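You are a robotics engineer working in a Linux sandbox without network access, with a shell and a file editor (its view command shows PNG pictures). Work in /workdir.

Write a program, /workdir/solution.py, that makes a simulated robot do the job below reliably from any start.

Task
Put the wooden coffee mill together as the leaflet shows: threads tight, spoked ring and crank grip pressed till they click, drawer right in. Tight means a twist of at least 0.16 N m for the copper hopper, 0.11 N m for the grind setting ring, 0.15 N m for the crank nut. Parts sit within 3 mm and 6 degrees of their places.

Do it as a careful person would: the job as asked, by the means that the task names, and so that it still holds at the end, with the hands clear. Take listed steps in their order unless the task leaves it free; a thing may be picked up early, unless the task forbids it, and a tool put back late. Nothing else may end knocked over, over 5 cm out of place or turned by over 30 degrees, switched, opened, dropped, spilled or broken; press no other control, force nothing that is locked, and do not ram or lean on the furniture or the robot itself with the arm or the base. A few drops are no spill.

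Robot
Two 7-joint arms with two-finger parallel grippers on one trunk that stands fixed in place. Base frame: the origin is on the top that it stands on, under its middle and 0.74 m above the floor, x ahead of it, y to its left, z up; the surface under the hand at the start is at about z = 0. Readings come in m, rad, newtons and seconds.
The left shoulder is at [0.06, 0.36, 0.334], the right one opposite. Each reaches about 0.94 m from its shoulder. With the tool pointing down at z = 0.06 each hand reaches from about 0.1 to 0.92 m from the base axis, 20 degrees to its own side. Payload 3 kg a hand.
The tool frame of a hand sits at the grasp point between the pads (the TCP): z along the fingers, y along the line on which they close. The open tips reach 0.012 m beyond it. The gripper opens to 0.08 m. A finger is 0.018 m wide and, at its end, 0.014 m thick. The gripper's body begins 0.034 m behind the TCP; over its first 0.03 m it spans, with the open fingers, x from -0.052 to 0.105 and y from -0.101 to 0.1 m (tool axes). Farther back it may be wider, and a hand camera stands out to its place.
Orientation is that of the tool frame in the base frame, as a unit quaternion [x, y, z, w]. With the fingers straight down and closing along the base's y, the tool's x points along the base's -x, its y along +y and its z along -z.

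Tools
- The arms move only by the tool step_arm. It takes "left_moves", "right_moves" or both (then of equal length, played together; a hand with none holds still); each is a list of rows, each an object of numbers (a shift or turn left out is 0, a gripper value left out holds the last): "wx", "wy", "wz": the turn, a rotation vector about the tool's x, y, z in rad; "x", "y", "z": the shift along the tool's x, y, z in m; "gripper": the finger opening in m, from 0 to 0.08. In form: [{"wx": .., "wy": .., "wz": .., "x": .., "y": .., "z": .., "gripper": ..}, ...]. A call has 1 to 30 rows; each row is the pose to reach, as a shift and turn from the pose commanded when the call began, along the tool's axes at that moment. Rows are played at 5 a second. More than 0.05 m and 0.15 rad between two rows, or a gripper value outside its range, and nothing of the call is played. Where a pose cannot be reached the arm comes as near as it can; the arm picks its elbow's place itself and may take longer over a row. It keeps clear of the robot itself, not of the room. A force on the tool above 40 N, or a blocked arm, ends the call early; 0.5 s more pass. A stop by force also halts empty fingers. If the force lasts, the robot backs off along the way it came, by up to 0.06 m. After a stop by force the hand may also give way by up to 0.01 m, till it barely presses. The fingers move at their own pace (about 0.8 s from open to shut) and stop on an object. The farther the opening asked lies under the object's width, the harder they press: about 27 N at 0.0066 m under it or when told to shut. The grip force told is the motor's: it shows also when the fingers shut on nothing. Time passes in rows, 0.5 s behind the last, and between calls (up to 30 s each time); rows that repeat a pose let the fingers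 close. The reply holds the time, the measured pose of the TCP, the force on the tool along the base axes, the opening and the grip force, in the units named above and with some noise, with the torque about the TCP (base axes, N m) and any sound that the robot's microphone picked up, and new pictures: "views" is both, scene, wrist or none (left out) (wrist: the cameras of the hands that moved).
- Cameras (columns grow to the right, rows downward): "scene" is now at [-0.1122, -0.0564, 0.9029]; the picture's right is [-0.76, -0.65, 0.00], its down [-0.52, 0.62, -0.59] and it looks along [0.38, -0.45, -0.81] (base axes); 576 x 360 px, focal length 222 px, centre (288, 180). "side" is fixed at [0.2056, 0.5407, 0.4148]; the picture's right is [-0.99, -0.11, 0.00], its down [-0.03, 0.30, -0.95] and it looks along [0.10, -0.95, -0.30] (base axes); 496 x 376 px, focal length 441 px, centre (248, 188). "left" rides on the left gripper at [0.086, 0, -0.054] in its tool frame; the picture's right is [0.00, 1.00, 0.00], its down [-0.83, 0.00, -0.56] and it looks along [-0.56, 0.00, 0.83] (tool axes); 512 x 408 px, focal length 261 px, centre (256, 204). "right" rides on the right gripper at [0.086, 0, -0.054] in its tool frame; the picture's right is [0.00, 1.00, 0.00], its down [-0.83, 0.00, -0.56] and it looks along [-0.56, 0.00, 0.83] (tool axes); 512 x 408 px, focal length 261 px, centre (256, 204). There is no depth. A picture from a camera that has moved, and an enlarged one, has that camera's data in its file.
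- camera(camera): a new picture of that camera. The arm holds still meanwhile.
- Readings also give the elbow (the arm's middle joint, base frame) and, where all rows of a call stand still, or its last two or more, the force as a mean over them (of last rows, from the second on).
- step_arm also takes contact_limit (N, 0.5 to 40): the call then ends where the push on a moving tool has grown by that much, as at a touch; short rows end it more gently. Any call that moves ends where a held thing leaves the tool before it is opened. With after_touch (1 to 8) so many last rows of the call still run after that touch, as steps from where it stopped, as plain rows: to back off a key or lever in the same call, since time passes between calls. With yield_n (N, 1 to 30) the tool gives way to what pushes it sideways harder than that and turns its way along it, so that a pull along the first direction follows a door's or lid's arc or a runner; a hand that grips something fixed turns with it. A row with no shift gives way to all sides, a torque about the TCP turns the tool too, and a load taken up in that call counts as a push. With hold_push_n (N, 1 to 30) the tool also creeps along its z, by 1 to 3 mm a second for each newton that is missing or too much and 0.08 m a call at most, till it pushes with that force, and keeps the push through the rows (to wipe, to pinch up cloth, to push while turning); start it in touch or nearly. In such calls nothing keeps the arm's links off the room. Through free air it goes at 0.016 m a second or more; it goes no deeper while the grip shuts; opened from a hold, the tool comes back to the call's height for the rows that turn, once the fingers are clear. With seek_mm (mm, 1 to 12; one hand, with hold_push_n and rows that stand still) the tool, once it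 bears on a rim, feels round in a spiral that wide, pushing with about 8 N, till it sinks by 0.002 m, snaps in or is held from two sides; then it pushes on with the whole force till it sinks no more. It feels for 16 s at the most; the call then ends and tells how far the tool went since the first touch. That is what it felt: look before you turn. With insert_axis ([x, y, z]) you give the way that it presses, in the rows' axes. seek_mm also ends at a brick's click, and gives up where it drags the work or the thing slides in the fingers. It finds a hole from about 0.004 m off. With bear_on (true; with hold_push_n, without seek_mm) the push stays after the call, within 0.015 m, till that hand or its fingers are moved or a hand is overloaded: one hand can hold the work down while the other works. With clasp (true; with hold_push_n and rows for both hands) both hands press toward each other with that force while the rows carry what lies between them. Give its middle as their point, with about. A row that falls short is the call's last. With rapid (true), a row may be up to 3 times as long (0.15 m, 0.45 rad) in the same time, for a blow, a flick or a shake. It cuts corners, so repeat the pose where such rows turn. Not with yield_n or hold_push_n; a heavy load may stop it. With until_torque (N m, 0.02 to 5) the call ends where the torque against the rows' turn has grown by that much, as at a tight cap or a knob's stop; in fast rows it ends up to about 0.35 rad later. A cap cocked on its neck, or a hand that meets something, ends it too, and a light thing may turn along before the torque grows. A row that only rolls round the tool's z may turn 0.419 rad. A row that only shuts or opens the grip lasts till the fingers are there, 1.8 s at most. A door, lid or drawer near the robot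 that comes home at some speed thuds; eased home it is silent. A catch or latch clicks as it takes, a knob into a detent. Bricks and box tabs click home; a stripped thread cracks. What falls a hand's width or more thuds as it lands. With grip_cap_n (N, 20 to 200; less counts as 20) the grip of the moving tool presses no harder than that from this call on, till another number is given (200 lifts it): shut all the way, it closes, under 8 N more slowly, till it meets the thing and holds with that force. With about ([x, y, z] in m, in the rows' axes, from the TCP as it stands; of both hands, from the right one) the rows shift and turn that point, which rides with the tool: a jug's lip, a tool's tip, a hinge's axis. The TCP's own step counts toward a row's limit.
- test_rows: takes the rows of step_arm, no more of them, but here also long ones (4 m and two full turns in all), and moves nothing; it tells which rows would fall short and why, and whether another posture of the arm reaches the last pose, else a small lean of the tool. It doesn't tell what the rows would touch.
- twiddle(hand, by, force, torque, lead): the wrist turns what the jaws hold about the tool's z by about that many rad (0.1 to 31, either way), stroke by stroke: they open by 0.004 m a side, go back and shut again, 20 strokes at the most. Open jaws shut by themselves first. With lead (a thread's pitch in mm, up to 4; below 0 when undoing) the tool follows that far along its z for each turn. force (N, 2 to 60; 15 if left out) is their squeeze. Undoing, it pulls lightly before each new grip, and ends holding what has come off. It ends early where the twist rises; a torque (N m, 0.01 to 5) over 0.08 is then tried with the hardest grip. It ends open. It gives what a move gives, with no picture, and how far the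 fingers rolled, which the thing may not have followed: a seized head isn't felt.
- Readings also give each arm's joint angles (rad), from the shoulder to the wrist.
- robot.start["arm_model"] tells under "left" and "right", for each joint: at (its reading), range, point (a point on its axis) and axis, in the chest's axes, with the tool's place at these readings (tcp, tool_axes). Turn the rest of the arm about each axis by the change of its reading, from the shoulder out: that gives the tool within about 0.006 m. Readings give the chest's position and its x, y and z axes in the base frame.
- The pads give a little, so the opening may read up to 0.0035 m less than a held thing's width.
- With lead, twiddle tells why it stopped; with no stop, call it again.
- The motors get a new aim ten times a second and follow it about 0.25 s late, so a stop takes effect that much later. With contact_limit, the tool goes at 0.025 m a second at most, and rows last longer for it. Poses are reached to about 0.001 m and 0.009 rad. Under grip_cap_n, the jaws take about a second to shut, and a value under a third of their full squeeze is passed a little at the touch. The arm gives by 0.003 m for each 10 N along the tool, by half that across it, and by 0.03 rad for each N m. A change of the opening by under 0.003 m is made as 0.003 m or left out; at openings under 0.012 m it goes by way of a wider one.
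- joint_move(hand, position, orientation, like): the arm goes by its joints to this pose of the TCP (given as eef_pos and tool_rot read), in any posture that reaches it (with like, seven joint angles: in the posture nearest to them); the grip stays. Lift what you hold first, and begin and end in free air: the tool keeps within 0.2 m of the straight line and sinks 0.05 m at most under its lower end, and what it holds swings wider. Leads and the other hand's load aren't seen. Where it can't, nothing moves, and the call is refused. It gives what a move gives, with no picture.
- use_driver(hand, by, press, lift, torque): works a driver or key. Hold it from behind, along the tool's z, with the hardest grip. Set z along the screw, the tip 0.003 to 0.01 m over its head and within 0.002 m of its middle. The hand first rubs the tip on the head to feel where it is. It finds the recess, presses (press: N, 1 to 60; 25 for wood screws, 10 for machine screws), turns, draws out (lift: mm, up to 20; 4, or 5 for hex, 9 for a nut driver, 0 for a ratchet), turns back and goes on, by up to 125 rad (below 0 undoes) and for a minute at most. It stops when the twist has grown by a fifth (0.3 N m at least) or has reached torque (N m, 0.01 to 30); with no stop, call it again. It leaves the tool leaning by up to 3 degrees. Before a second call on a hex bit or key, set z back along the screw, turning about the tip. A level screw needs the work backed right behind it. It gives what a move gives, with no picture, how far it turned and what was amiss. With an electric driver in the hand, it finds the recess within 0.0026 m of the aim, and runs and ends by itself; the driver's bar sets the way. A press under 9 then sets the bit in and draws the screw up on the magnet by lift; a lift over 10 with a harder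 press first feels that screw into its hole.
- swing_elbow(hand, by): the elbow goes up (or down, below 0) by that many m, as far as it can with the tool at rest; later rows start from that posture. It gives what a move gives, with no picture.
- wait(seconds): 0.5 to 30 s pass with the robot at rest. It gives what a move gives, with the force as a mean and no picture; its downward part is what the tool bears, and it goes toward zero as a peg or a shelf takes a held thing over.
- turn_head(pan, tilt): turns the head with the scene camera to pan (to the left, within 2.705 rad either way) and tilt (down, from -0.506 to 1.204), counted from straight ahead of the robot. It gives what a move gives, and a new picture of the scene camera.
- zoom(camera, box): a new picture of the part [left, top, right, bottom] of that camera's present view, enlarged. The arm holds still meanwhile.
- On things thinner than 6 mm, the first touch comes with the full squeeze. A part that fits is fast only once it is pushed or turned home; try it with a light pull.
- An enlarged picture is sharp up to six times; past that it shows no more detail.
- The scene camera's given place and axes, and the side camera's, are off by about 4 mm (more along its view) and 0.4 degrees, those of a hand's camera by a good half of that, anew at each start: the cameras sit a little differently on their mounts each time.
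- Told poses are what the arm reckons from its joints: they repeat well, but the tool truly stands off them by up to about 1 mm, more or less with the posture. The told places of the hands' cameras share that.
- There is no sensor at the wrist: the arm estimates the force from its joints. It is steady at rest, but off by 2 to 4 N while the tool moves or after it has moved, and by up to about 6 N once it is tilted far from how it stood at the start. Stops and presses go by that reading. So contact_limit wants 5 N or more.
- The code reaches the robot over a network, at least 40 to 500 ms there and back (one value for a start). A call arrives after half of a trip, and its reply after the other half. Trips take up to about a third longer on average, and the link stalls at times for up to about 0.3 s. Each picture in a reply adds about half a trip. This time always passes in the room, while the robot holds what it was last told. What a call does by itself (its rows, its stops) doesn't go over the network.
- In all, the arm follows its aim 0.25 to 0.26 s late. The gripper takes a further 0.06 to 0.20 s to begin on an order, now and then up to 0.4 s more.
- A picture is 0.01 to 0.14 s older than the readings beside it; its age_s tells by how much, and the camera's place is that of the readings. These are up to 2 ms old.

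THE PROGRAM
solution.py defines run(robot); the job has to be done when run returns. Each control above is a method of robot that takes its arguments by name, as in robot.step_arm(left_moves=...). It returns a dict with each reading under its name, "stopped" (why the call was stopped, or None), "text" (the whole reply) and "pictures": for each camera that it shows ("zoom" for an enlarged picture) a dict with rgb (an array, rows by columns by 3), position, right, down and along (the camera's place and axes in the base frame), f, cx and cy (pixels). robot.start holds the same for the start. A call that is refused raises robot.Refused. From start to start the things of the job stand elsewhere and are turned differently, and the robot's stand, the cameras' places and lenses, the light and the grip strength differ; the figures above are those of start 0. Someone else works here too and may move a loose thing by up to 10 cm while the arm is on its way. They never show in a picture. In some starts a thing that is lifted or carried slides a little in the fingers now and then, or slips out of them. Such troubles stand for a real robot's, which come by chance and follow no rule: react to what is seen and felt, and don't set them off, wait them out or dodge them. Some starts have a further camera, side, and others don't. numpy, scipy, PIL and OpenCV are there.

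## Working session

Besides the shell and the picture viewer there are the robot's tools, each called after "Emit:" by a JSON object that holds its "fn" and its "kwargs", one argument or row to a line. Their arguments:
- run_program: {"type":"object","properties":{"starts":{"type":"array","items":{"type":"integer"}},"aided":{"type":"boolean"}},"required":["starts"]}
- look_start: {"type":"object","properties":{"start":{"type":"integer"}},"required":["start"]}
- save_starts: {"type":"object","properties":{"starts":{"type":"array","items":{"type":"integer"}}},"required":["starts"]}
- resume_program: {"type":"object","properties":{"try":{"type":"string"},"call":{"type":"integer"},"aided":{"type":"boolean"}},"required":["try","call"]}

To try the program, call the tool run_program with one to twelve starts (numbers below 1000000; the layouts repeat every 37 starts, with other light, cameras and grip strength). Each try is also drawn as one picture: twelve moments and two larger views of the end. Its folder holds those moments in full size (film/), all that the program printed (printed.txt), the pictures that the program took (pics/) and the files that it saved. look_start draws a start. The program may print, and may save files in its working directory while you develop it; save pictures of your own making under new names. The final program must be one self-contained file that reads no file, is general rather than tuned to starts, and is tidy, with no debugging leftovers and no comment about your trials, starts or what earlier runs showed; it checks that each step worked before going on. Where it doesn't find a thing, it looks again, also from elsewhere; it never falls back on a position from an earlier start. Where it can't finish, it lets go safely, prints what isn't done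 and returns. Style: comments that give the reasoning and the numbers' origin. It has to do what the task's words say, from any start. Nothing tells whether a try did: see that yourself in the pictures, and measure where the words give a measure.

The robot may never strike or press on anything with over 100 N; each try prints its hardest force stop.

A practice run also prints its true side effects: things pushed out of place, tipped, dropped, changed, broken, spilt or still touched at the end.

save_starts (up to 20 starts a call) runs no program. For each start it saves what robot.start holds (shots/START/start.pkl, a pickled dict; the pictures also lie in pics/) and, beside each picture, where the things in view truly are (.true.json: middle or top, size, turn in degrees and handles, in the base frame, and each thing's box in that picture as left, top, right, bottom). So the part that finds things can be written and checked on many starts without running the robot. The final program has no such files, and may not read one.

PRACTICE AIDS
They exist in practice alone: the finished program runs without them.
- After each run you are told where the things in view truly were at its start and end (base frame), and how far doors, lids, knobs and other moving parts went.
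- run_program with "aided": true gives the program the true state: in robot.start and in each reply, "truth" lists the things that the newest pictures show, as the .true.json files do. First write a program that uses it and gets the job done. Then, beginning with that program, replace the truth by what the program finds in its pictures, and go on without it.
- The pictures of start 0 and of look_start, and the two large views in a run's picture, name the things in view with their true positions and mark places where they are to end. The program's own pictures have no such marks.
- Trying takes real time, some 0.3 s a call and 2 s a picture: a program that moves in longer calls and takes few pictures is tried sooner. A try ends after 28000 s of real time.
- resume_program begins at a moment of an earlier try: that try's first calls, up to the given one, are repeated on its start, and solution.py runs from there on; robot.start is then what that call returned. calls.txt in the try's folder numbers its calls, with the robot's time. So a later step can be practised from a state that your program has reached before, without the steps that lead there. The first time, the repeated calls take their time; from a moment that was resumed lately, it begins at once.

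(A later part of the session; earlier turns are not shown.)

```bash
cd /workdir; wc -l dev/src/*.py dev/*.py; cat dev/src/10_geom.py dev/src/15_solids.py
```

```text
   144 dev/src/10_geom.py
   149 dev/src/15_solids.py
   144 dev/src/20_parts.py
   351 dev/src/30_arm.py
   172 dev/src/40_vision.py
   155 dev/src/50_cell.py
   166 dev/src/55_planning.py
   179 dev/src/60_handling.py
   222 dev/src/70_job.py
    27 dev/feas.py
   103 dev/hooks.py
    22 dev/kin0.py
    24 dev/layouts.py
    19 dev/lib.py
    50 dev/meas.py
     9 dev/mkstate.py
     9 dev/mont.py
    30 dev/off.py
    18 dev/ortho.py
     1 dev/st.py
     1 dev/state.py
     8 dev/t.py
    47 dev/t2.py
    14 dev/t3.py
    17 dev/tile.py
    10 dev/truth.py
    54 dev/wire.py
    15 dev/wire2.py
    18 dev/x1.py
    35 dev/x2.py
    20 dev/x3.py
    21 dev/x4.py
     7 dev/x5.py
    52 dev/x6.py
    32 dev/x7.py
    44 dev/x8.py
    68 dev/x_cell.py
    37 dev/x_kin.py
    66 dev/x_lib.py
  2560 total
import copy
import itertools
from types import SimpleNamespace

import cv2
import numpy as np
from scipy import ndimage
from scipy.optimize import least_squares
from scipy.spatial import cKDTree
from scipy.spatial.transform import Rotation

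# --------------------------------------------------------------------------------------
# Geometry. A pose is a 4 x 4 matrix; lengths are in metres, angles in radians.
# --------------------------------------------------------------------------------------
MM = 0.001
DEG = np.pi / 180
UP = np.array([0.0, 0.0, 1.0])


class Trouble(Exception):
    """A step did not work out; the message says what was seen or felt."""


def turn(axis, angle):
    """Rotation matrices about coordinate axis 0, 1 or 2, for any array of angles."""
    angle = np.asarray(angle, float)
    i, j = (axis + 1) % 3, (axis + 2) % 3
    rot = np.zeros(angle.shape + (3, 3))
    rot[..., axis, axis] = 1
    rot[..., i, i] = rot[..., j, j] = np.cos(angle)
    rot[..., j, i] = np.sin(angle)
    rot[..., i, j] = -np.sin(angle)
    return rot


def pose(place=(0, 0, 0), rot=np.eye(3)):
    matrix = np.eye(4)
    matrix[:3, :3], matrix[:3, 3] = rot, place
    return matrix


def upright(x, y, z=0.0, yaw=0.0):
    return pose((x, y, z), turn(2, yaw))


def inverse(frame):
    return pose(-frame[:3, :3].T @ frame[:3, 3], frame[:3, :3].T)


def carry(frame, points):
    """Points given in a frame, expressed in that frame's parent."""
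    return np.asarray(points, float) @ frame[:3, :3].T + frame[:3, 3]


def shifted(frame, by):
    return pose(frame[:3, 3] + by, frame[:3, :3])


def swung(frame, centre, rotvec):
    """The frame after a turn about a point."""
    rot = Rotation.from_rotvec(rotvec).as_matrix()
    return pose(centre + rot @ (frame[:3, 3] - centre), rot @ frame[:3, :3])


def rotvec_of(rot):
    return Rotation.from_matrix(rot).as_rotvec()


def wrap(angle, period=2 * np.pi):
    return (angle + period / 2) % period - period / 2


def yaw_of(frame):
    return np.arctan2(frame[1, 0], frame[0, 0])


def tilt_of(frame):
    return np.arccos(np.clip(frame[2, 2], -1, 1))


def norm(vectors):
    return np.linalg.norm(vectors, axis=-1)


def unit(vectors):
    return vectors / np.maximum(norm(vectors), 1e-12)[..., None]


def hand_rot(yaw, pitch=0.0):
    """Fingers down with the camera on the robot's side at yaw 0; pitch lifts the camera."""
    return turn(2, yaw) @ turn(1, pitch) @ np.diag([-1.0, 1.0, -1.0])


def between(start, end, step, step_angle):
    """Evenly spaced poses on the straight way from start (left out) to end."""
    shift = end[:3, 3] - start[:3, 3]
    spin = rotvec_of(end[:3, :3] @ start[:3, :3].T)
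    count = max(1, int(np.ceil(max(norm(shift) / step, norm(spin) / step_angle) - 1e-6)))
    return [shifted(swung(start, start[:3, 3], spin * k / count), shift * k / count)
            for k in range(1, count + 1)]


def along(way, step, step_angle):
    """A list of poses with the gaps filled in."""
    return way[:1] + [frame for a, b in zip(way, way[1:]) for frame in between(a, b, step, step_angle)]


def swept(frames, balls):
    """Where balls (x, y, z, radius) come to be at each of these poses, as one array."""
    frames = np.asarray(frames)
    centres = balls[:, :3] @ np.swapaxes(frames[:, :3, :3], 1, 2) + frames[:, None, :3, 3]
    return np.c_[centres.reshape(-1, 3), np.tile(balls[:, 3], len(frames))]


class Blocks:
    """Obstacles: boxes whose upright edges may be rounded, which covers cylinders too."""

    def __init__(self, blocks):
        """blocks: (pose of the middle, half sizes, rounding radius) each."""
        self.into = np.array([inverse(frame)[:3] for frame, _, _ in blocks])
        self.half = np.array([half for _, half, _ in blocks], float)
        self.round = np.array([radius for _, _, radius in blocks], float)

    def distances(self, points):
        """Distance from each point to each block."""
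        points = np.asarray(points)
        local = points.reshape(-1, 3) @ self.into[:, :, :3].reshape(-1, 3).T
        out = np.maximum(abs(local.reshape(-1, len(self.half), 3) + self.into[:, :, 3]) - self.half, 0)
        side = np.maximum(np.hypot(out[..., 0], out[..., 1]) - self.round, 0)
        return np.hypot(side, out[..., 2]).reshape(points.shape[:-1] + (-1,))

    def distance(self, points):
        return self.distances(points).min(-1)


def box_block(frame, x, y, z):
    """The block that spans these ranges in a frame."""
    span = np.array([x, y, z], float)
    return frame @ pose(span.mean(1)), np.diff(span)[:, 0] / 2, 0.0


def round_block(frame, radius, z):
    return frame @ pose((0, 0, np.mean(z))), (0, 0, (z[1] - z[0]) / 2), radius


# --------------------------------------------------------------------------------------
# Shapes. A part is a few turned solids and bricks; from them come the edges that a camera
# should see and what they hide.
# --------------------------------------------------------------------------------------
class Lathe:
    """A turned solid, from its half section: (radius, height) in mm, anticlockwise."""
    AROUND = np.linspace(0, 2 * np.pi, 40, endpoint=False)

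    def __init__(self, section, frame=np.eye(4), colour=None):
        self.frame, self.colour = frame, colour
        self.start = np.array(section, float) * MM
        self.run = np.roll(self.start, -1, 0) - self.start
        self.normal = unit(self.run[:, ::-1] * (1, -1))
        before = np.roll(self.normal, 1, 0)
        # A bend of under 35 degrees stands for a smooth curve and draws no line.
        self.sharp = ((before * self.normal).sum(1) < np.cos(35 * DEG)) & (self.start[:, 0] > 0)
        self.outward = unit(before + self.normal)

    @staticmethod
    def spun(section, angles):
        """Section points (n, 2) turned to angles (n, m) or (m,)."""
        radius, height = section[:, :1], section[:, 1:]
        return np.stack(np.broadcast_arrays(radius * np.cos(angles), radius * np.sin(angles), height), -1)

    def edges(self, eye):
        """Points on rims and outlines, the edge's direction there, and the way out of the solid."""
        rims = self.spun(self.start[self.sharp], self.AROUND)
        parts = [(rims, np.cross(UP, rims), self.spun(self.outward[self.sharp], self.AROUND))]
        # An outline runs where the line of sight grazes the surface.
        counts = np.where(abs(self.normal[:, 0]) > 0.05, np.clip(norm(self.run) / 0.002, 1, 16), 0)
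        side = np.repeat(np.arange(len(counts)), counts.astype(int))
        share = np.concatenate([(np.arange(n) + 0.5) / max(n, 1) for n in counts.astype(int)])
        on, normal = self.start[side] + share[:, None] * self.run[side], self.normal[side]
        cosine = (on[:, 0] - normal[:, 1] * (eye[2] - on[:, 1]) / normal[:, 0]) / np.hypot(*eye[:2])
        real = (abs(cosine) < 1) & (on[:, 0] > 0)
        angles = np.arctan2(eye[1], eye[0]) + np.arccos(cosine[real])[:, None] * (1, -1)
        points, normals = self.spun(on[real], angles), self.spun(normal[real], angles)
        parts.append((points, np.cross(normals, points - eye), normals))
        return [np.vstack([part[k].reshape(-1, 3) for part in parts]) for k in range(3)]

    def hits(self, eye, rays):
        """For each ray, the share of its length at which it first meets the solid."""
        a, b = self.normal.T
        offset = (self.normal * self.start).sum(1) - b * eye[2]
        flat, rise = rays[:, :2], rays[:, 2:]
        square = a ** 2 * (flat ** 2).sum(1)[:, None] - (b * rise) ** 2
        linear = a ** 2 * (flat @ eye[:2])[:, None] + offset * b * rise
        root = np.sqrt(np.maximum(linear ** 2 - square * (a ** 2 * (eye[:2] @ eye[:2]) - offset ** 2), 0))
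        share = (-linear + np.array([root, -root])) / np.where(square == 0, 1e-20, square)
        radius = np.hypot(eye[0] + share * rays[:, :1], eye[1] + share * rays[:, 1:2]) - self.start[:, 0]
        height = eye[2] + share * rise - self.start[:, 1]
        on_side = (radius * self.run[:, 0] + height * self.run[:, 1]) / (self.run ** 2).sum(1)
        real = (abs(radius * a + height * b) < 1e-6) & (on_side >= 0) & (on_side <= 1) & (share > 0)
        return np.where(real, share, np.inf).min((0, 2))

    def skin(self):
        """Points all over the surface."""
        return self.spun(self.start + self.run / 2, self.AROUND[::2]).reshape(-1, 3)

    def reach(self, direction):
        """How far the solid extends in a direction."""
        return (self.start @ (norm(direction[:2]), direction[2])).max()


class Brick:
    """A box that spans these x, y and z ranges (mm)."""

    def __init__(self, x, y, z, colour=None):
        span = np.array([x, y, z], float) * MM
        self.frame, self.colour = pose(span.mean(1)), colour
        self.half = np.diff(span)[:, 0] / 2

    def edges(self, eye):
        points, directions, outward = [], [], []
        for axis, signs in itertools.product(range(3), itertools.product((-1, 1), repeat=2)):
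            count = int(np.clip(self.half[axis] / 0.001, 2, 22))
            corner = np.tile(np.insert(np.array(signs, float), axis, 0), (count, 1))
            outward.append(unit(corner))
            corner[:, axis] = (2 * np.arange(count) + 1) / count - 1
            points.append(corner * self.half)
            directions.append(np.tile(np.eye(3)[axis], (count, 1)))
        return np.vstack(points), np.vstack(directions), np.vstack(outward)

    def hits(self, eye, rays):
        shares = (np.array([-self.half, self.half])[:, None] - eye) / np.where(rays == 0, 1e-20, rays)
        enter, leave = shares.min(0).max(1), shares.max(0).min(1)
        return np.where((enter < leave) & (leave > 0), np.maximum(enter, 0), np.inf)

    def skin(self):
        grid = np.array(list(itertools.product((-1, -0.6, -0.2, 0.2, 0.6, 1), repeat=3)))
        return grid[(abs(grid) == 1).sum(1) == 1] * self.half

    def reach(self, direction):
        return self.half @ abs(direction)


class Ball:
    """A ball of this radius whose middle is at this height (mm)."""

    def __init__(self, radius, height, colour=None):
        self.radius, self.frame, self.colour = radius * MM, pose((0, 0, height * MM)), colour

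    def edges(self, eye):
        across = unit(np.cross(eye, (0.3, 0.5, 0.8)))
        ring = np.c_[np.cos(Lathe.AROUND), np.sin(Lathe.AROUND)] @ [across, np.cross(unit(eye), across)]
        sine = self.radius / norm(eye)
        normals = ring * np.sqrt(1 - sine ** 2) + unit(eye) * sine
        return normals * self.radius, np.cross(ring, eye), normals

    def hits(self, eye, rays):
        square, linear = (rays ** 2).sum(1), rays @ eye
        under = linear ** 2 - square * (eye @ eye - self.radius ** 2)
        return np.where(under > 0, (-linear - np.sqrt(abs(under))) / square, np.inf)

    def skin(self):
        return unit(Brick((-1, 1), (-1, 1), (-1, 1)).skin()) * self.radius

    def reach(self, direction):
        return self.radius


class Wire:
    """Straight edges, each given by its two ends (mm); they hide nothing."""

    def __init__(self, ends):
        self.frame, self.colour = np.eye(4), None
        start, end = np.array(ends, float).transpose(1, 0, 2) * MM
        self.points = np.linspace(start, end, 14).reshape(-1, 3)
        self.directions = np.tile(end - start, (14, 1))

    def edges(self, eye):
        return self.points, self.directions, 0 * self.points

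    def hits(self, eye, rays):
        return np.full(len(rays), np.inf)

    def skin(self):
        return self.points


def hidden(eye, points, solids):
    """Which points lie behind one of the (solid, pose of its part) pairs."""
    behind = np.zeros(len(points), bool)
    for solid, frame in solids:
        into = inverse(frame @ solid.frame)
        behind |= solid.hits(carry(into, eye), (points - eye) @ into[:3, :3].T) < 0.999
    return behind
```

```bash
cd /workdir; cat dev/src/20_parts.py dev/src/30_arm.py
```

```text
class Model:
    """The shape of a part. Its origin is under its middle as it stands upright."""

    def __init__(self, name, solids, bulk=None, round_=True):
        self.name, self.solids, self.round = name, solids, round_
        self.skin = np.vstack([carry(solid.frame, solid.skin()) for solid in solids])
        self.low, self.high = self.skin.min(0), self.skin.max(0)
        self.middle, self.size = (self.low + self.high) / 2, norm(self.high - self.low)
        self.radius, self.height = norm(self.skin[:, :2]).max(), self.high[2]
        if round_:
            self.middle[:2] = 0
            self.size = np.hypot(2 * self.radius, self.height)
        # As an obstacle it is a few blocks, as a load a few balls.
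        self.bulk = bulk or [round_block(np.eye(4), self.radius, (0, self.height))]
        cells = np.unique(np.round(self.skin / 0.025), axis=0, return_inverse=True)[1].ravel()
        groups = [self.skin[cells == k] for k in range(cells.max() + 1)]
        self.balls = np.array([[*g.mean(0), norm(g - g.mean(0)).max() + MM] for g in groups])

    def resting(self, rot):
        """The pose in which the part, turned like this, has its middle over the origin and touches the table."""
        depth = max(solid.reach(solid.frame[:3, :3].T @ -rot[2]) - rot[2] @ solid.frame[:3, 3]
                    for solid in self.solids)
        return pose(np.r_[-(rot @ self.middle)[:2], depth], rot)


def joined(name, members):
    """One model made of (model, pose) members."""
    solids = []
    for model, frame in members:
        for solid in map(copy.copy, model.solids):
            solid.frame = frame @ solid.frame
            solids.append(solid)
    return Model(name, solids, round_=False)


def box(x, y, z):
    return box_block(np.eye(4), *np.array([x, y, z]) * MM)


def drum(radius, z, x=0):
    return round_block(pose((x * MM, 0, 0)), radius * MM, np.array(z) * MM)


def tube(inner, outer, low, high, chamfer=0.7):
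    c = chamfer
    return [(inner + c, low), (outer - c, low), (outer, low + c), (outer, high - c),
            (outer - c, high), (inner + c, high), (inner, high - c), (inner, low + c)]


def lid(inner, outer, high, chamfer=0.7):
    """The chamfered top of a section, from the outside in."""
    return tube(inner, outer, 0, high, chamfer)[3:7]


def pin(radius, low, high, chamfer=0.7):
    return [(radius, low), (radius, high - chamfer), (radius - chamfer, high), (0, high)]


# Colours as the cameras show them beside a table of TABLE_COLOUR.
TABLE_COLOUR = (200, 160, 108)
BLACK, GREY, STEEL, CREAM = (58, 50, 46), (88, 76, 66), (172, 148, 122), (205, 182, 148)
WALNUT, ROSEWOOD, BEECH = (120, 74, 38), (88, 52, 36), (170, 118, 64)
COPPER, BRASS, GREEN = (186, 92, 40), (196, 136, 44), (40, 112, 56)

# All sizes in mm, measured by laying these shapes on enlarged pictures of the parts.
# The mill opens to its -y. The drawer's knob is at its -y, the crank's hub is its origin.
MILL = Model("mill body", [
    Brick((-64.8, 64.8), (-64.8, 64.8), (0, 9.7), BLACK), Brick((-52, 52), (-52, 52), (63.5, 70), GREY),
    Brick((-52, -38.2), (-52, 52), (10, 63.5), WALNUT), Brick((38.2, 52), (-52, 52), (10, 63.5), WALNUT),
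    Brick((-38.2, 38.2), (-52, 52), (48, 63.5), WALNUT), Brick((-38.2, 38.2), (40, 52), (10, 48), WALNUT),
    Lathe([(21.4, 70), (25.6, 70)] + lid(21.4, 25.6, 80, 1), colour=BRASS),
    Lathe([(0, 70), (4.5, 70), (0, 70.05)], colour=BLACK)]
    + [Lathe([(0, 70), (3.3, 70), (2.3, 71.4), (0, 72)], pose((x, y, 0)), BRASS)
       for x, y in itertools.product((-0.0433, 0.0433), repeat=2)],
    [box((-65, 65), (-65, 65), (0, 10)), box((-52, 52), (-52, 52), (0, 70)), drum(25.6, (0, 80))], False)
DRAWER = Model("drawer", [
    Brick((-37, 37), (-32, 56.5), (0, 4), BEECH), Brick((-37, -33.3), (-32, 56.5), (0, 34.7), BEECH),
    Brick((33.3, 37), (-32, 56.5), (0, 34.7), BEECH), Brick((-37, 37), (52.8, 56.5), (0, 34.7), BEECH),
    Brick((-37, 37), (-32, -28.3), (0, 34.7), BEECH), Brick((-44, 44), (-37.7, -32), (0, 44), ROSEWOOD),
    Lathe([(0, 0), (4, 0), (4, 8.2), (9, 11.8), (9, 15.5), (5, 18.9), (0, 19.5)],
          pose((0, -0.0377, 0.019), turn(0, np.pi / 2)), BRASS)],
    [box((-37, 37), (-32, 57), (0, 35)), box((-44, 44), (-38, -32), (0, 44)),
     box((-9, 9), (-57, -38), (10, 28))], False)
BURR = Model("ring burr", [Lathe(tube(15, 21, 0, 20, 1), colour=GREY)])
SHAFT = Model("burr shaft", [
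    Lathe([(0, 0), (3.3, 0), (4, 0.7), (4, 14), (13.8, 14), (13.8, 17.7), (6.6, 33.8), (0, 33.8)], colour=GREY),
    Lathe([(0, 33.8), (4, 33.8), (4, 103.5), (0, 103.5)], colour=STEEL),
    Brick((-2.65, 2.65), (-2.65, 2.65), (103.5, 112.5), STEEL),
    Lathe([(0, 112.5)] + pin(2.45, 112.5, 125, 0.9), colour=STEEL)],
    [drum(14, (0, 34)), drum(4, (0, 125))], False)
HOLDER = Model("shaft holder", [      # its origin is under the hole for the shaft
    Brick((-30, 100), (-28, 28), (0, 16.2), BEECH),
    Lathe([(0, 16.2)] + pin(3.7, 16.2, 28, 0.3), pose((0.07, 0, 0)), BEECH)],
    [box((-30, 100), (-28, 28), (0, 16)), drum(4, (0, 28), 70)], False)
HOPPER = Model("copper hopper", [
    Lathe([(26, 0), (29.6, 0)] + lid(26, 29.6, 55) + [(26, 29), (18, 21.5), (18, 20.5), (26, 20.5)],
          colour=COPPER)])
SPOKED = Model("spoked ring", [
    Lathe([(22.1, 0), (25.6, 0), (25.6, 5), (28.9, 5), (29.6, 5.7)] + lid(22.1, 29.6, 12), colour=BLACK),
    Lathe(tube(7.3, 11.6, 3, 20), colour=BLACK)], [drum(29.6, (0, 12)), drum(11.6, (0, 20))])
BUSH = Model("bronze bush", [
    Lathe([(4.3, 0), (6.3, 0), (6.9, 0.6), (6.9, 15.2), (9.3, 15.2), (10, 15.9)] + lid(4.3, 10, 23),
          colour=COPPER)])
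SETTING = Model("grind setting ring", [
    Lathe([(12, 0), (19.9, 0), (19.9, 15.5), (18.9, 16.2), (19.4, 16.8)] + lid(4.4, 19.4, 20)
          + [(4.4, 16), (12, 16)], colour=GREEN)])
SPACER = Model("crank spacer", [Lathe(tube(4.4, 10, 0, 9), colour=CREAM)])
CRANK_LENGTH = 0.072
CRANK = Model("crank", [
    Brick((-9, -3.25), (-9, 9), (0, 10), STEEL), Brick((3.25, 9), (-9, 9), (0, 10), STEEL),
    Brick((-3.25, 3.25), (-9, -3.25), (0, 10), STEEL), Brick((-3.25, 3.25), (3.25, 9), (0, 10), STEEL),
    Brick((9, 66), (-6.7, 6.7), (1.2, 8.7), STEEL),
    Lathe([(0, 0), (9, 0), (9, 10)] + pin(3.5, 10, 23), pose((CRANK_LENGTH, 0, 0)), STEEL)],
    [box((-9, 81), (-9, 9), (0, 10)), drum(3.5, (0, 23), 72)], False)
NUT = Model("crank nut", [
    Lathe([(2.5, 0), (6.1, 0), (6.1, 4), (12.2, 4), (12.2, 13.5), (11.5, 14), (8.6, 14), (7.8, 15.6),
           (6.4, 16.9), (4.6, 17.8), (2.4, 18.3), (0, 18.5), (0, 12), (2.5, 12)], colour=BRASS)])
GRIP = Model("crank grip", [
    Lathe([(3.9, 0), (11.3, 0), (12, 0.7), (12, 15.2), (0, 15.2), (0, 13), (3.9, 13)], colour=ROSEWOOD),
    Ball(14.4, 23.5, ROSEWOOD)])


class Thing:
    """A part, and where it is believed to be (None: not known)."""

    def __init__(self, model, frame=None):
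        self.model, self.frame = model, frame

    @property
    def middle(self):
        return carry(self.frame, self.model.middle)

    @property
    def blocks(self):
        return [(self.frame @ middle, half, radius) for middle, half, radius in self.model.bulk]

    @property
    def lies(self):
        return tilt_of(self.frame) > 0.5

    def __str__(self):
        return self.model.name

# --------------------------------------------------------------------------------------
# The arms. The controller knows nothing of the room, and a wall stands beside the right
# arm, so every move is first played through on a model made of balls.
# --------------------------------------------------------------------------------------
# Points on the seven joint axes and the TCP with all joints at zero, from the shoulder:
# robot.start["arm_model"] turned back to zero. Joints 1, 3, 5, 7 turn about z, the rest
# about y; the left arm counts its z joints the other way round.
JOINT_POINTS = np.array([[0, 0, 0], [0, 0, 0], [0, 0, .316], [.0825, 0, .316], [0, 0, .7],
                         [0, 0, .7], [-.088, 0, .807], [-.088, 0, .907]])


def both_sides(balls):
    """The balls (x, y, z, radius, ...) and their mirror images in y."""
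    return balls + [(x, -y, *rest) for x, y, *rest in balls if y]


# (x, y, z, radius, joint that carries it), in the same zero posture.
LINK_BALLS = np.array(both_sides([
    (0, .065, 0, .065, 0), (0, 0, .09, .068, 1), (0, 0, .16, .064, 1), (0, 0, .23, .064, 2),
    (.045, .03, .28, .06, 2), (.0825, .052, .316, .062, 2), (.04, .03, .365, .06, 3),
    (0, 0, .41, .062, 3), (0, 0, .47, .06, 4), (0, .04, .53, .052, 4), (0, .07, .59, .044, 4),
    (0, .075, .645, .044, 4), (0, .072, .7, .058, 4), (0, 0, .7, .058, 5),
    (-.045, .03, .7, .052, 5), (-.088, .02, .675, .054, 5), (-.088, 0, .725, .05, 5)]))
UPPER_ARM = LINK_BALLS[:, 4] < 2
# The gripper in its tool frame, outlined in side views: flange, body, a box on its -x
# side, and the camera on its stalk.
HAND_BALLS = np.array(both_sides(
    [(0, 0, -.135, .048), (0, .065, -.118, .032), (0, .085, -.095, .022)]
    + [(0, y, -.054, .021) for y in np.linspace(0, .084, 8)]
    + [(0, y, -.08, .03) for y in np.linspace(0, .075, 4)]
    + [(-.037, .008, -.056, .019), (-.037, .008, -.074, .019), (.045, 0, -.092, .01),
       (.063, 0, -.083, .01), (.094, .005, -.067, .021)]))
# A finger, with y counted from its pad's face.
FINGER_BALLS = np.array([(x, .007, z, .0068) for x in (-.0035, .0035) for z in (.0055, -.003)]
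                        + [(0, .014, -.014, .01), (0, .017, -.026, .011)])
FINGER_TIP = 0.012
OPEN = 0.08

ROW_SHIFT, ROW_TURN, MAX_ROWS = 0.04, 0.13, 30   # a little under what step_arm allows
JOINT_MARGIN = 0.06      # nearer to a limit the controller starts to swing the elbow out
# One arm waits with its hand high in front of its shoulder while the other works.
REST = np.array([0, -0.9, 0, 2.2, 0, 1.3, 0])
TRAVEL_GAP = 0.02        # room kept round arm and load on the way
TRAVEL_FLOOR = 0.06      # loose parts may have been moved; the tallest is 55 mm


class Arm:
    def __init__(self, cell, side):
        self.cell, self.side = cell, side
        model = cell.robot.start["arm_model"][side]
        self.shoulder = np.array(model["point"][0]) + cell.robot.start["chest position"]
        self.sign = np.where(np.arange(7) % 2, 1, np.sign(model["axis"][0][2]))
        self.low, self.high = np.array(model["range"]).T
        self.command = self.tool
        self.load = None          # the Thing in the fingers
        self.in_hand = None       # its pose in the tool frame
        self.hold = None          # how it was taken
        self.random = np.random.default_rng(0)

    # ---- readings ----
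    def reading(self, name):
        return np.array(self.cell.reply[f"{self.side}_{name}"])

    @property
    def joints(self):
        return self.reading("joint angles")

    @property
    def tool(self):
        return pose(self.reading("eef_pos"), Rotation.from_quat(self.reading("tool_rot")).as_matrix())

    @property
    def width(self):
        return float(self.reading("width"))

    @property
    def other(self):
        return next(arm for arm in self.cell.arms if arm is not self)

    # ---- kinematics ----
    def frames(self, joints):
        """Rotations and places of the seven joints and the tool, for an array of postures."""
        angles = np.asarray(joints) * self.sign
        rot, place = np.eye(3), np.broadcast_to(self.shoulder, angles.shape[:-1] + (3,))
        rots, places = [], []
        for k in range(7):
            rot = rot @ turn(1 if k % 2 else 2, angles[..., k])
            rots.append(rot)
            places.append(place)
            place = place + rot @ (JOINT_POINTS[k + 1] - JOINT_POINTS[k])
        return np.stack(rots + [rot], -3), np.stack(places + [place], -2)

    def tool_at(self, joints):
        rots, places = self.frames(joints)
        return pose(places[7], rots[7])

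    def slack(self, joints):
        """How far the joint nearest to a limit is from it."""
        return np.minimum(joints - self.low, self.high - joints).min(-1)

    def postures(self, tool, count=120):
        """All postures that reach a pose, sampled along the last joint (closed form)."""
        q7 = np.linspace(self.low[6], self.high[6], count) * self.sign[6]
        rot6 = tool[:3, :3] @ turn(2, -q7)
        wrist = tool[:3, 3] - self.shoulder - rot6 @ (JOINT_POINTS[7] - JOINT_POINTS[5])
        upper, fore = JOINT_POINTS[3], JOINT_POINTS[5] - JOINT_POINTS[3]
        bend = (norm(wrist) ** 2 - upper @ upper - fore @ fore) / (2 * norm(upper) * norm(fore))
        q7, rot6, wrist, bend = (a[abs(bend) < 1] for a in (q7, rot6, wrist, bend))
        q4 = np.arccos(bend) + np.arctan2(upper[0], upper[2]) - np.arctan2(fore[0], fore[2])
        # The line from shoulder to wrist, as forearm and wrist see it, gives joints 5 and 6.
        seen4 = turn(1, -q4) @ upper + fore
        seen6 = np.einsum("nji,nj->ni", rot6, wrist)
        ratio = seen4[:, 2] / np.hypot(seen6[:, 0], seen6[:, 2])
        found = []
        for flip6, flip2 in itertools.product((1, -1), repeat=2):
            q6 = flip6 * np.arccos(np.clip(ratio, -1, 1)) - np.arctan2(seen6[:, 0], seen6[:, 2])
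            seen5 = np.einsum("nij,nj->ni", turn(1, q6), seen6)
            q5 = np.arctan2(seen4[:, 1], seen4[:, 0]) - np.arctan2(seen5[:, 1], seen5[:, 0])
            rot3 = rot6 @ turn(1, -q6) @ turn(2, -q5) @ turn(1, -q4)
            q1 = np.arctan2(flip2 * rot3[:, 1, 2], flip2 * rot3[:, 0, 2])
            q2 = flip2 * np.arccos(np.clip(rot3[:, 2, 2], -1, 1))
            q3 = np.arctan2(flip2 * rot3[:, 2, 1], -flip2 * rot3[:, 2, 0])
            middle6 = (self.low[5] + self.high[5]) / 2
            joints = np.c_[q1, q2, q3, q4, wrap(q5), wrap(q6 - middle6) + middle6, q7]
            found.append((joints * self.sign)[abs(ratio) < 1])
        joints = np.vstack(found)
        return joints[self.slack(joints) > JOINT_MARGIN]

    def follow(self, joints, tools):
        """The postures that step_arm goes through: it takes the smallest joint steps.

        Works on several first postures at once. Gives (poses, postures, 7), and for each
        first posture whether the way stays reachable and off the joint limits."""
        joints, way = np.atleast_2d(joints), []
        good = np.ones(len(joints), bool)
        for tool in tools:
            before = joints
            for _ in range(2):
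                rots, places = self.frames(joints)
                axes = np.where((np.arange(7) % 2)[:, None], rots[:, :7, :, 1], rots[:, :7, :, 2])
                jacobian = np.concatenate([np.cross(axes, places[:, 7:] - places[:, :7]), axes], 2)
                jacobian *= self.sign[:, None]
                spin = np.cross(rots[:, 7], tool[:3, :3], axisa=1, axisb=0).sum(1) / 2
                error = np.c_[tool[:3, 3] - places[:, 7], spin]
                gram = jacobian.transpose(0, 2, 1) @ jacobian + 1e-5 * np.eye(6)
                joints = joints + (jacobian @ np.linalg.solve(gram, error[..., None]))[..., 0]
            good &= (norm(error) < 0.004) & (abs(joints - before).max(1) < 0.25)
            good &= self.slack(joints) > JOINT_MARGIN / 2
            way.append(joints)
        return np.array(way), good

    # ---- room ----
    def hand_balls(self, opening, loaded=True):
        fingers = FINGER_BALLS + (0, opening / 2, 0, 0)
        balls = [HAND_BALLS, fingers, fingers * (1, -1, 1, 1)]
        if loaded and self.load is not None:
            own = self.load.model.balls
            balls.append(np.c_[carry(self.in_hand, own[:, :3]), own[:, 3]])
        return np.vstack(balls)

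    def balls(self, joints, hand):
        """Centres of the link balls and of the hand's balls for an array of postures."""
        rots, places = self.frames(joints)
        owner = LINK_BALLS[:, 4].astype(int)
        links = places[..., owner, :] + np.einsum("...nij,nj->...ni", rots[..., owner, :, :],
                                                  LINK_BALLS[:, :3] - JOINT_POINTS[owner])
        return links, places[..., 7:, :] + hand[:, :3] @ np.swapaxes(rots[..., 7, :, :], -1, -2)

    def link_gap(self, joints, blocks, other_joints):
        """Room between the links and the obstacles, and between the hand and the robot."""
        hand = self.hand_balls(OPEN)
        links, tips = self.balls(joints, hand)
        radii = LINK_BALLS[:, 3]
        gap = (blocks.distance(links[..., ~UPPER_ARM, :]) - radii[~UPPER_ARM]).min(-1)
        far_hand = self.other.hand_balls(OPEN)
        pairs = [(tips, hand[:, 3], links[..., UPPER_ARM, :], radii[UPPER_ARM]),
                 (np.concatenate([links, tips], -2), np.r_[radii, hand[:, 3]],
                  np.vstack(self.other.balls(other_joints, far_hand)), np.r_[radii, far_hand[:, 3]])]
        for mine, my_radii, theirs, their_radii in pairs:
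            square = ((mine ** 2).sum(-1)[..., :, None] + (theirs ** 2).sum(-1)[..., None, :]
                      - 2 * mine @ np.swapaxes(theirs, -1, -2))
            apart = np.sqrt(np.maximum(square, 0)) - my_radii[:, None] - their_radii
            gap = np.minimum(gap, apart.min((-1, -2)))
        return gap

    def travel_gaps(self, joints, blocks):
        """Room round the links, round the hand, and above the height of loose parts."""
        hand = self.hand_balls(self.width)
        tips = self.balls(joints, hand)[1]
        return np.stack([self.link_gap(joints, blocks, self.other.joints),
                         (blocks.distance(tips) - hand[:, 3]).min(-1),
                         (tips[..., 2] - hand[:, 3]).min(-1) - TRAVEL_FLOOR + TRAVEL_GAP], -1)

    # ---- straight moves ----
    def play(self, tools, opening=None, **options):
        """Plays poses as step_arm rows; opening is one value or one for each pose."""
        rows = []
        for tool, gap in zip(tools, np.broadcast_to(opening, len(tools))):
            step = inverse(self.command) @ tool
            values = np.r_[step[:3, 3], rotvec_of(step[:3, :3])].round(6)
            rows.append(dict(zip(("x", "y", "z", "wx", "wy", "wz"), values.tolist())))
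            if gap is not None:
                rows[-1]["gripper"] = float(np.clip(gap, 0, OPEN))
        reply = self.cell.call("step_arm", **{f"{self.side}_moves": rows}, **options)
        self.expect(tools[-1], reply["stopped"])
        return reply

    def expect(self, command, stopped=False):
        """Keeps track of the commanded pose, from which rows count.

        Each move lands up to half a millimetre off at random; counting from the reading
        instead would add the last move's error to the next."""
        error = inverse(command) @ self.tool
        self.command = command.copy()
        if stopped or norm(error[:3, 3]) > 4 * MM:
            self.command[:3, 3] = self.tool[:3, 3]
        if norm(rotvec_of(error[:3, :3])) > 0.02:
            self.command[:3, :3] = self.tool[:3, :3]

    def line(self, tool, step=ROW_SHIFT, opening=None, **options):
        """Goes straight to a pose; tells whether it got there without a stop."""
        tools = between(self.command, tool, step, ROW_TURN)
        return not any(self.play(tools[k:k + MAX_ROWS], opening, **options)["stopped"]
                       for k in range(0, len(tools), MAX_ROWS))

    def rise(self, height, step=ROW_SHIFT):
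        return self.line(shifted(self.command, height * UP), step)

    def fingers(self, opening, **options):
        return self.play([self.command], opening, **options)

    def putting(self, point, place):
        """The command that brings a point of the load to a place without turning the tool.

        The tool's turn is a little off, too, but stays as it is while none is asked for."""
        return pose(place - self.tool[:3, :3] @ carry(self.in_hand, point), self.command[:3, :3])

    # ---- travel ----
    def route(self, goal, blocks):
        """Postures between which straight joint moves keep clear (two random trees that meet)."""
        start = self.joints
        ends = np.array([start, goal])
        end_gaps = self.travel_gaps(ends, blocks) - 0.002

        def free_part(a, b):
            way = np.linspace(a, b, int(abs(b - a).max() / 0.04) + 2)
            # A move may begin or end nearer to things than it should pass them.
            wanted = (end_gaps + 0.03 * norm(way[:, None] - ends)[..., None]).min(1)
            short = self.travel_gaps(way, blocks) < np.minimum(wanted, TRAVEL_GAP)
            blocked = np.flatnonzero(short.any(1))
            return (True, b) if not len(blocked) else (False, way[max(blocked[0] - 3, 0)])

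        if free_part(start, goal)[0]:
            return [goal]
        trees = [[(start, None)], [(goal, None)]]
        for attempt in range(900):
            spread = 0.35 + attempt / 400
            aim = start + (goal - start) * self.random.random() + self.random.normal(0, spread, 7)
            aim = np.clip(aim, self.low + 0.16, self.high - 0.16)
            tips = {}
            for k in (attempt % 2, 1 - attempt % 2):
                near = min(trees[k], key=lambda node: norm(node[0] - aim))
                met, aim = free_part(near[0], aim)
                tips[k] = (aim, near)
                if norm(aim - near[0]) > 0.1:
                    trees[k].append(tips[k])
            if met:
                break
        else:
            return None
        halves = [[], []]
        for k, node in tips.items():
            while node:
                halves[k].append(node[0])
                node = node[1]
        way = halves[0][::-1] + halves[1][1:]
        for _ in range(40):      # cut corners
            if len(way) > 2:
                k = self.random.integers(1, len(way) - 1)
                nearer = (way[k - 1] + way[k + 1]) / 2
                nearer = nearer + (way[k] - nearer) * self.random.uniform(0.3, 0.9)
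                if free_part(way[k - 1], way[k + 1])[0]:
                    del way[k]
                elif free_part(way[k - 1], nearer)[0] and free_part(nearer, way[k + 1])[0]:
                    way[k] = nearer
        return way[1:]

    def joint_line(self, goal):
        """A straight move in the joints, in pieces that joint_move takes as they are."""
        start = self.joints
        places = self.frames(np.linspace(start, goal, 15))[1][:, 7]
        bulge = norm(places - np.linspace(places[0], places[-1], 15)).max()
        if bulge > 0.12 or places[:, 2].min() < min(places[0, 2], places[-1, 2]) - 0.03:
            return self.joint_line((start + goal) / 2) and self.joint_line(goal)
        tool = self.tool_at(goal)
        try:
            reply = self.cell.call("joint_move", hand=self.side, position=tool[:3, 3].tolist(),
                                   orientation=Rotation.from_matrix(tool[:3, :3]).as_quat().tolist(),
                                   like=goal.tolist())
        except self.cell.robot.Refused:
            if abs(goal - start).max() > 0.3:
                return self.joint_line((start + goal) / 2) and self.joint_line(goal)
            # Over so short a way the elbow stays near its planned place with rows as well.
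            return self.line(tool) and norm(self.tool[:3, 3] - tool[:3, 3]) < 4 * MM
        self.expect(tool, reply["stopped"])
        return not reply["stopped"]

    def travel(self, goal):
        """Goes to a posture through free air."""
        way = self.route(goal, self.cell.blocks())
        if way is None:
            raise Trouble(f"no free way for the {self.side} arm")
        for joints in way:
            if not self.joint_line(joints):
                raise Trouble(f"the {self.side} arm was stopped on its way")

    def park(self):
        if abs(self.joints - REST).max() > 0.1:
            self.travel(REST)

    def strain(self, joints):
        """A cost for postures: near a limit, twisted, or with the elbow hanging out."""
        near_limit = np.maximum(0.3 - np.minimum(joints - self.low, self.high - joints), 0)
        elbow = self.frames(joints)[1][..., 3, 2]
        return (8 * (near_limit ** 2).sum(-1) / 0.3 + 0.25 * abs(joints[..., [0, 2, 4]]).sum(-1)
                + 6 * np.maximum(0.52 - elbow, 0))

    def best_posture(self, tools, blocks):
        """The cheapest posture at the first pose from which step_arm can go through the rest.

        Gives (cost, posture), or None."""
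        # The last pose is mostly the hardest to reach, so the search runs backwards from it.
        joints = self.postures(tools[-1])
        if len(joints):
            joints = joints[self.link_gap(joints, blocks, REST) > TRAVEL_GAP / 2]
        if not len(joints):
            return None
        joints = joints[np.argsort(self.strain(joints))][:60]
        joints = joints[::1 + len(joints) // 16]
        way, good = self.follow(joints, along(tools[::-1], 0.015, 0.1))
        if not good.any():
            return None
        way = way[:, good]
        gap = self.link_gap(way[::-3], blocks, REST).min(0)
        cost = (self.strain(way).max(0) + 0.25 * norm(way[-1] - self.joints)
                + 30 * np.maximum(0.04 - gap, 0))
        cost[gap < TRAVEL_GAP / 2] = np.inf
        best = np.argmin(cost)
        return (cost[best], way[-1, best]) if np.isfinite(cost[best]) else None
```

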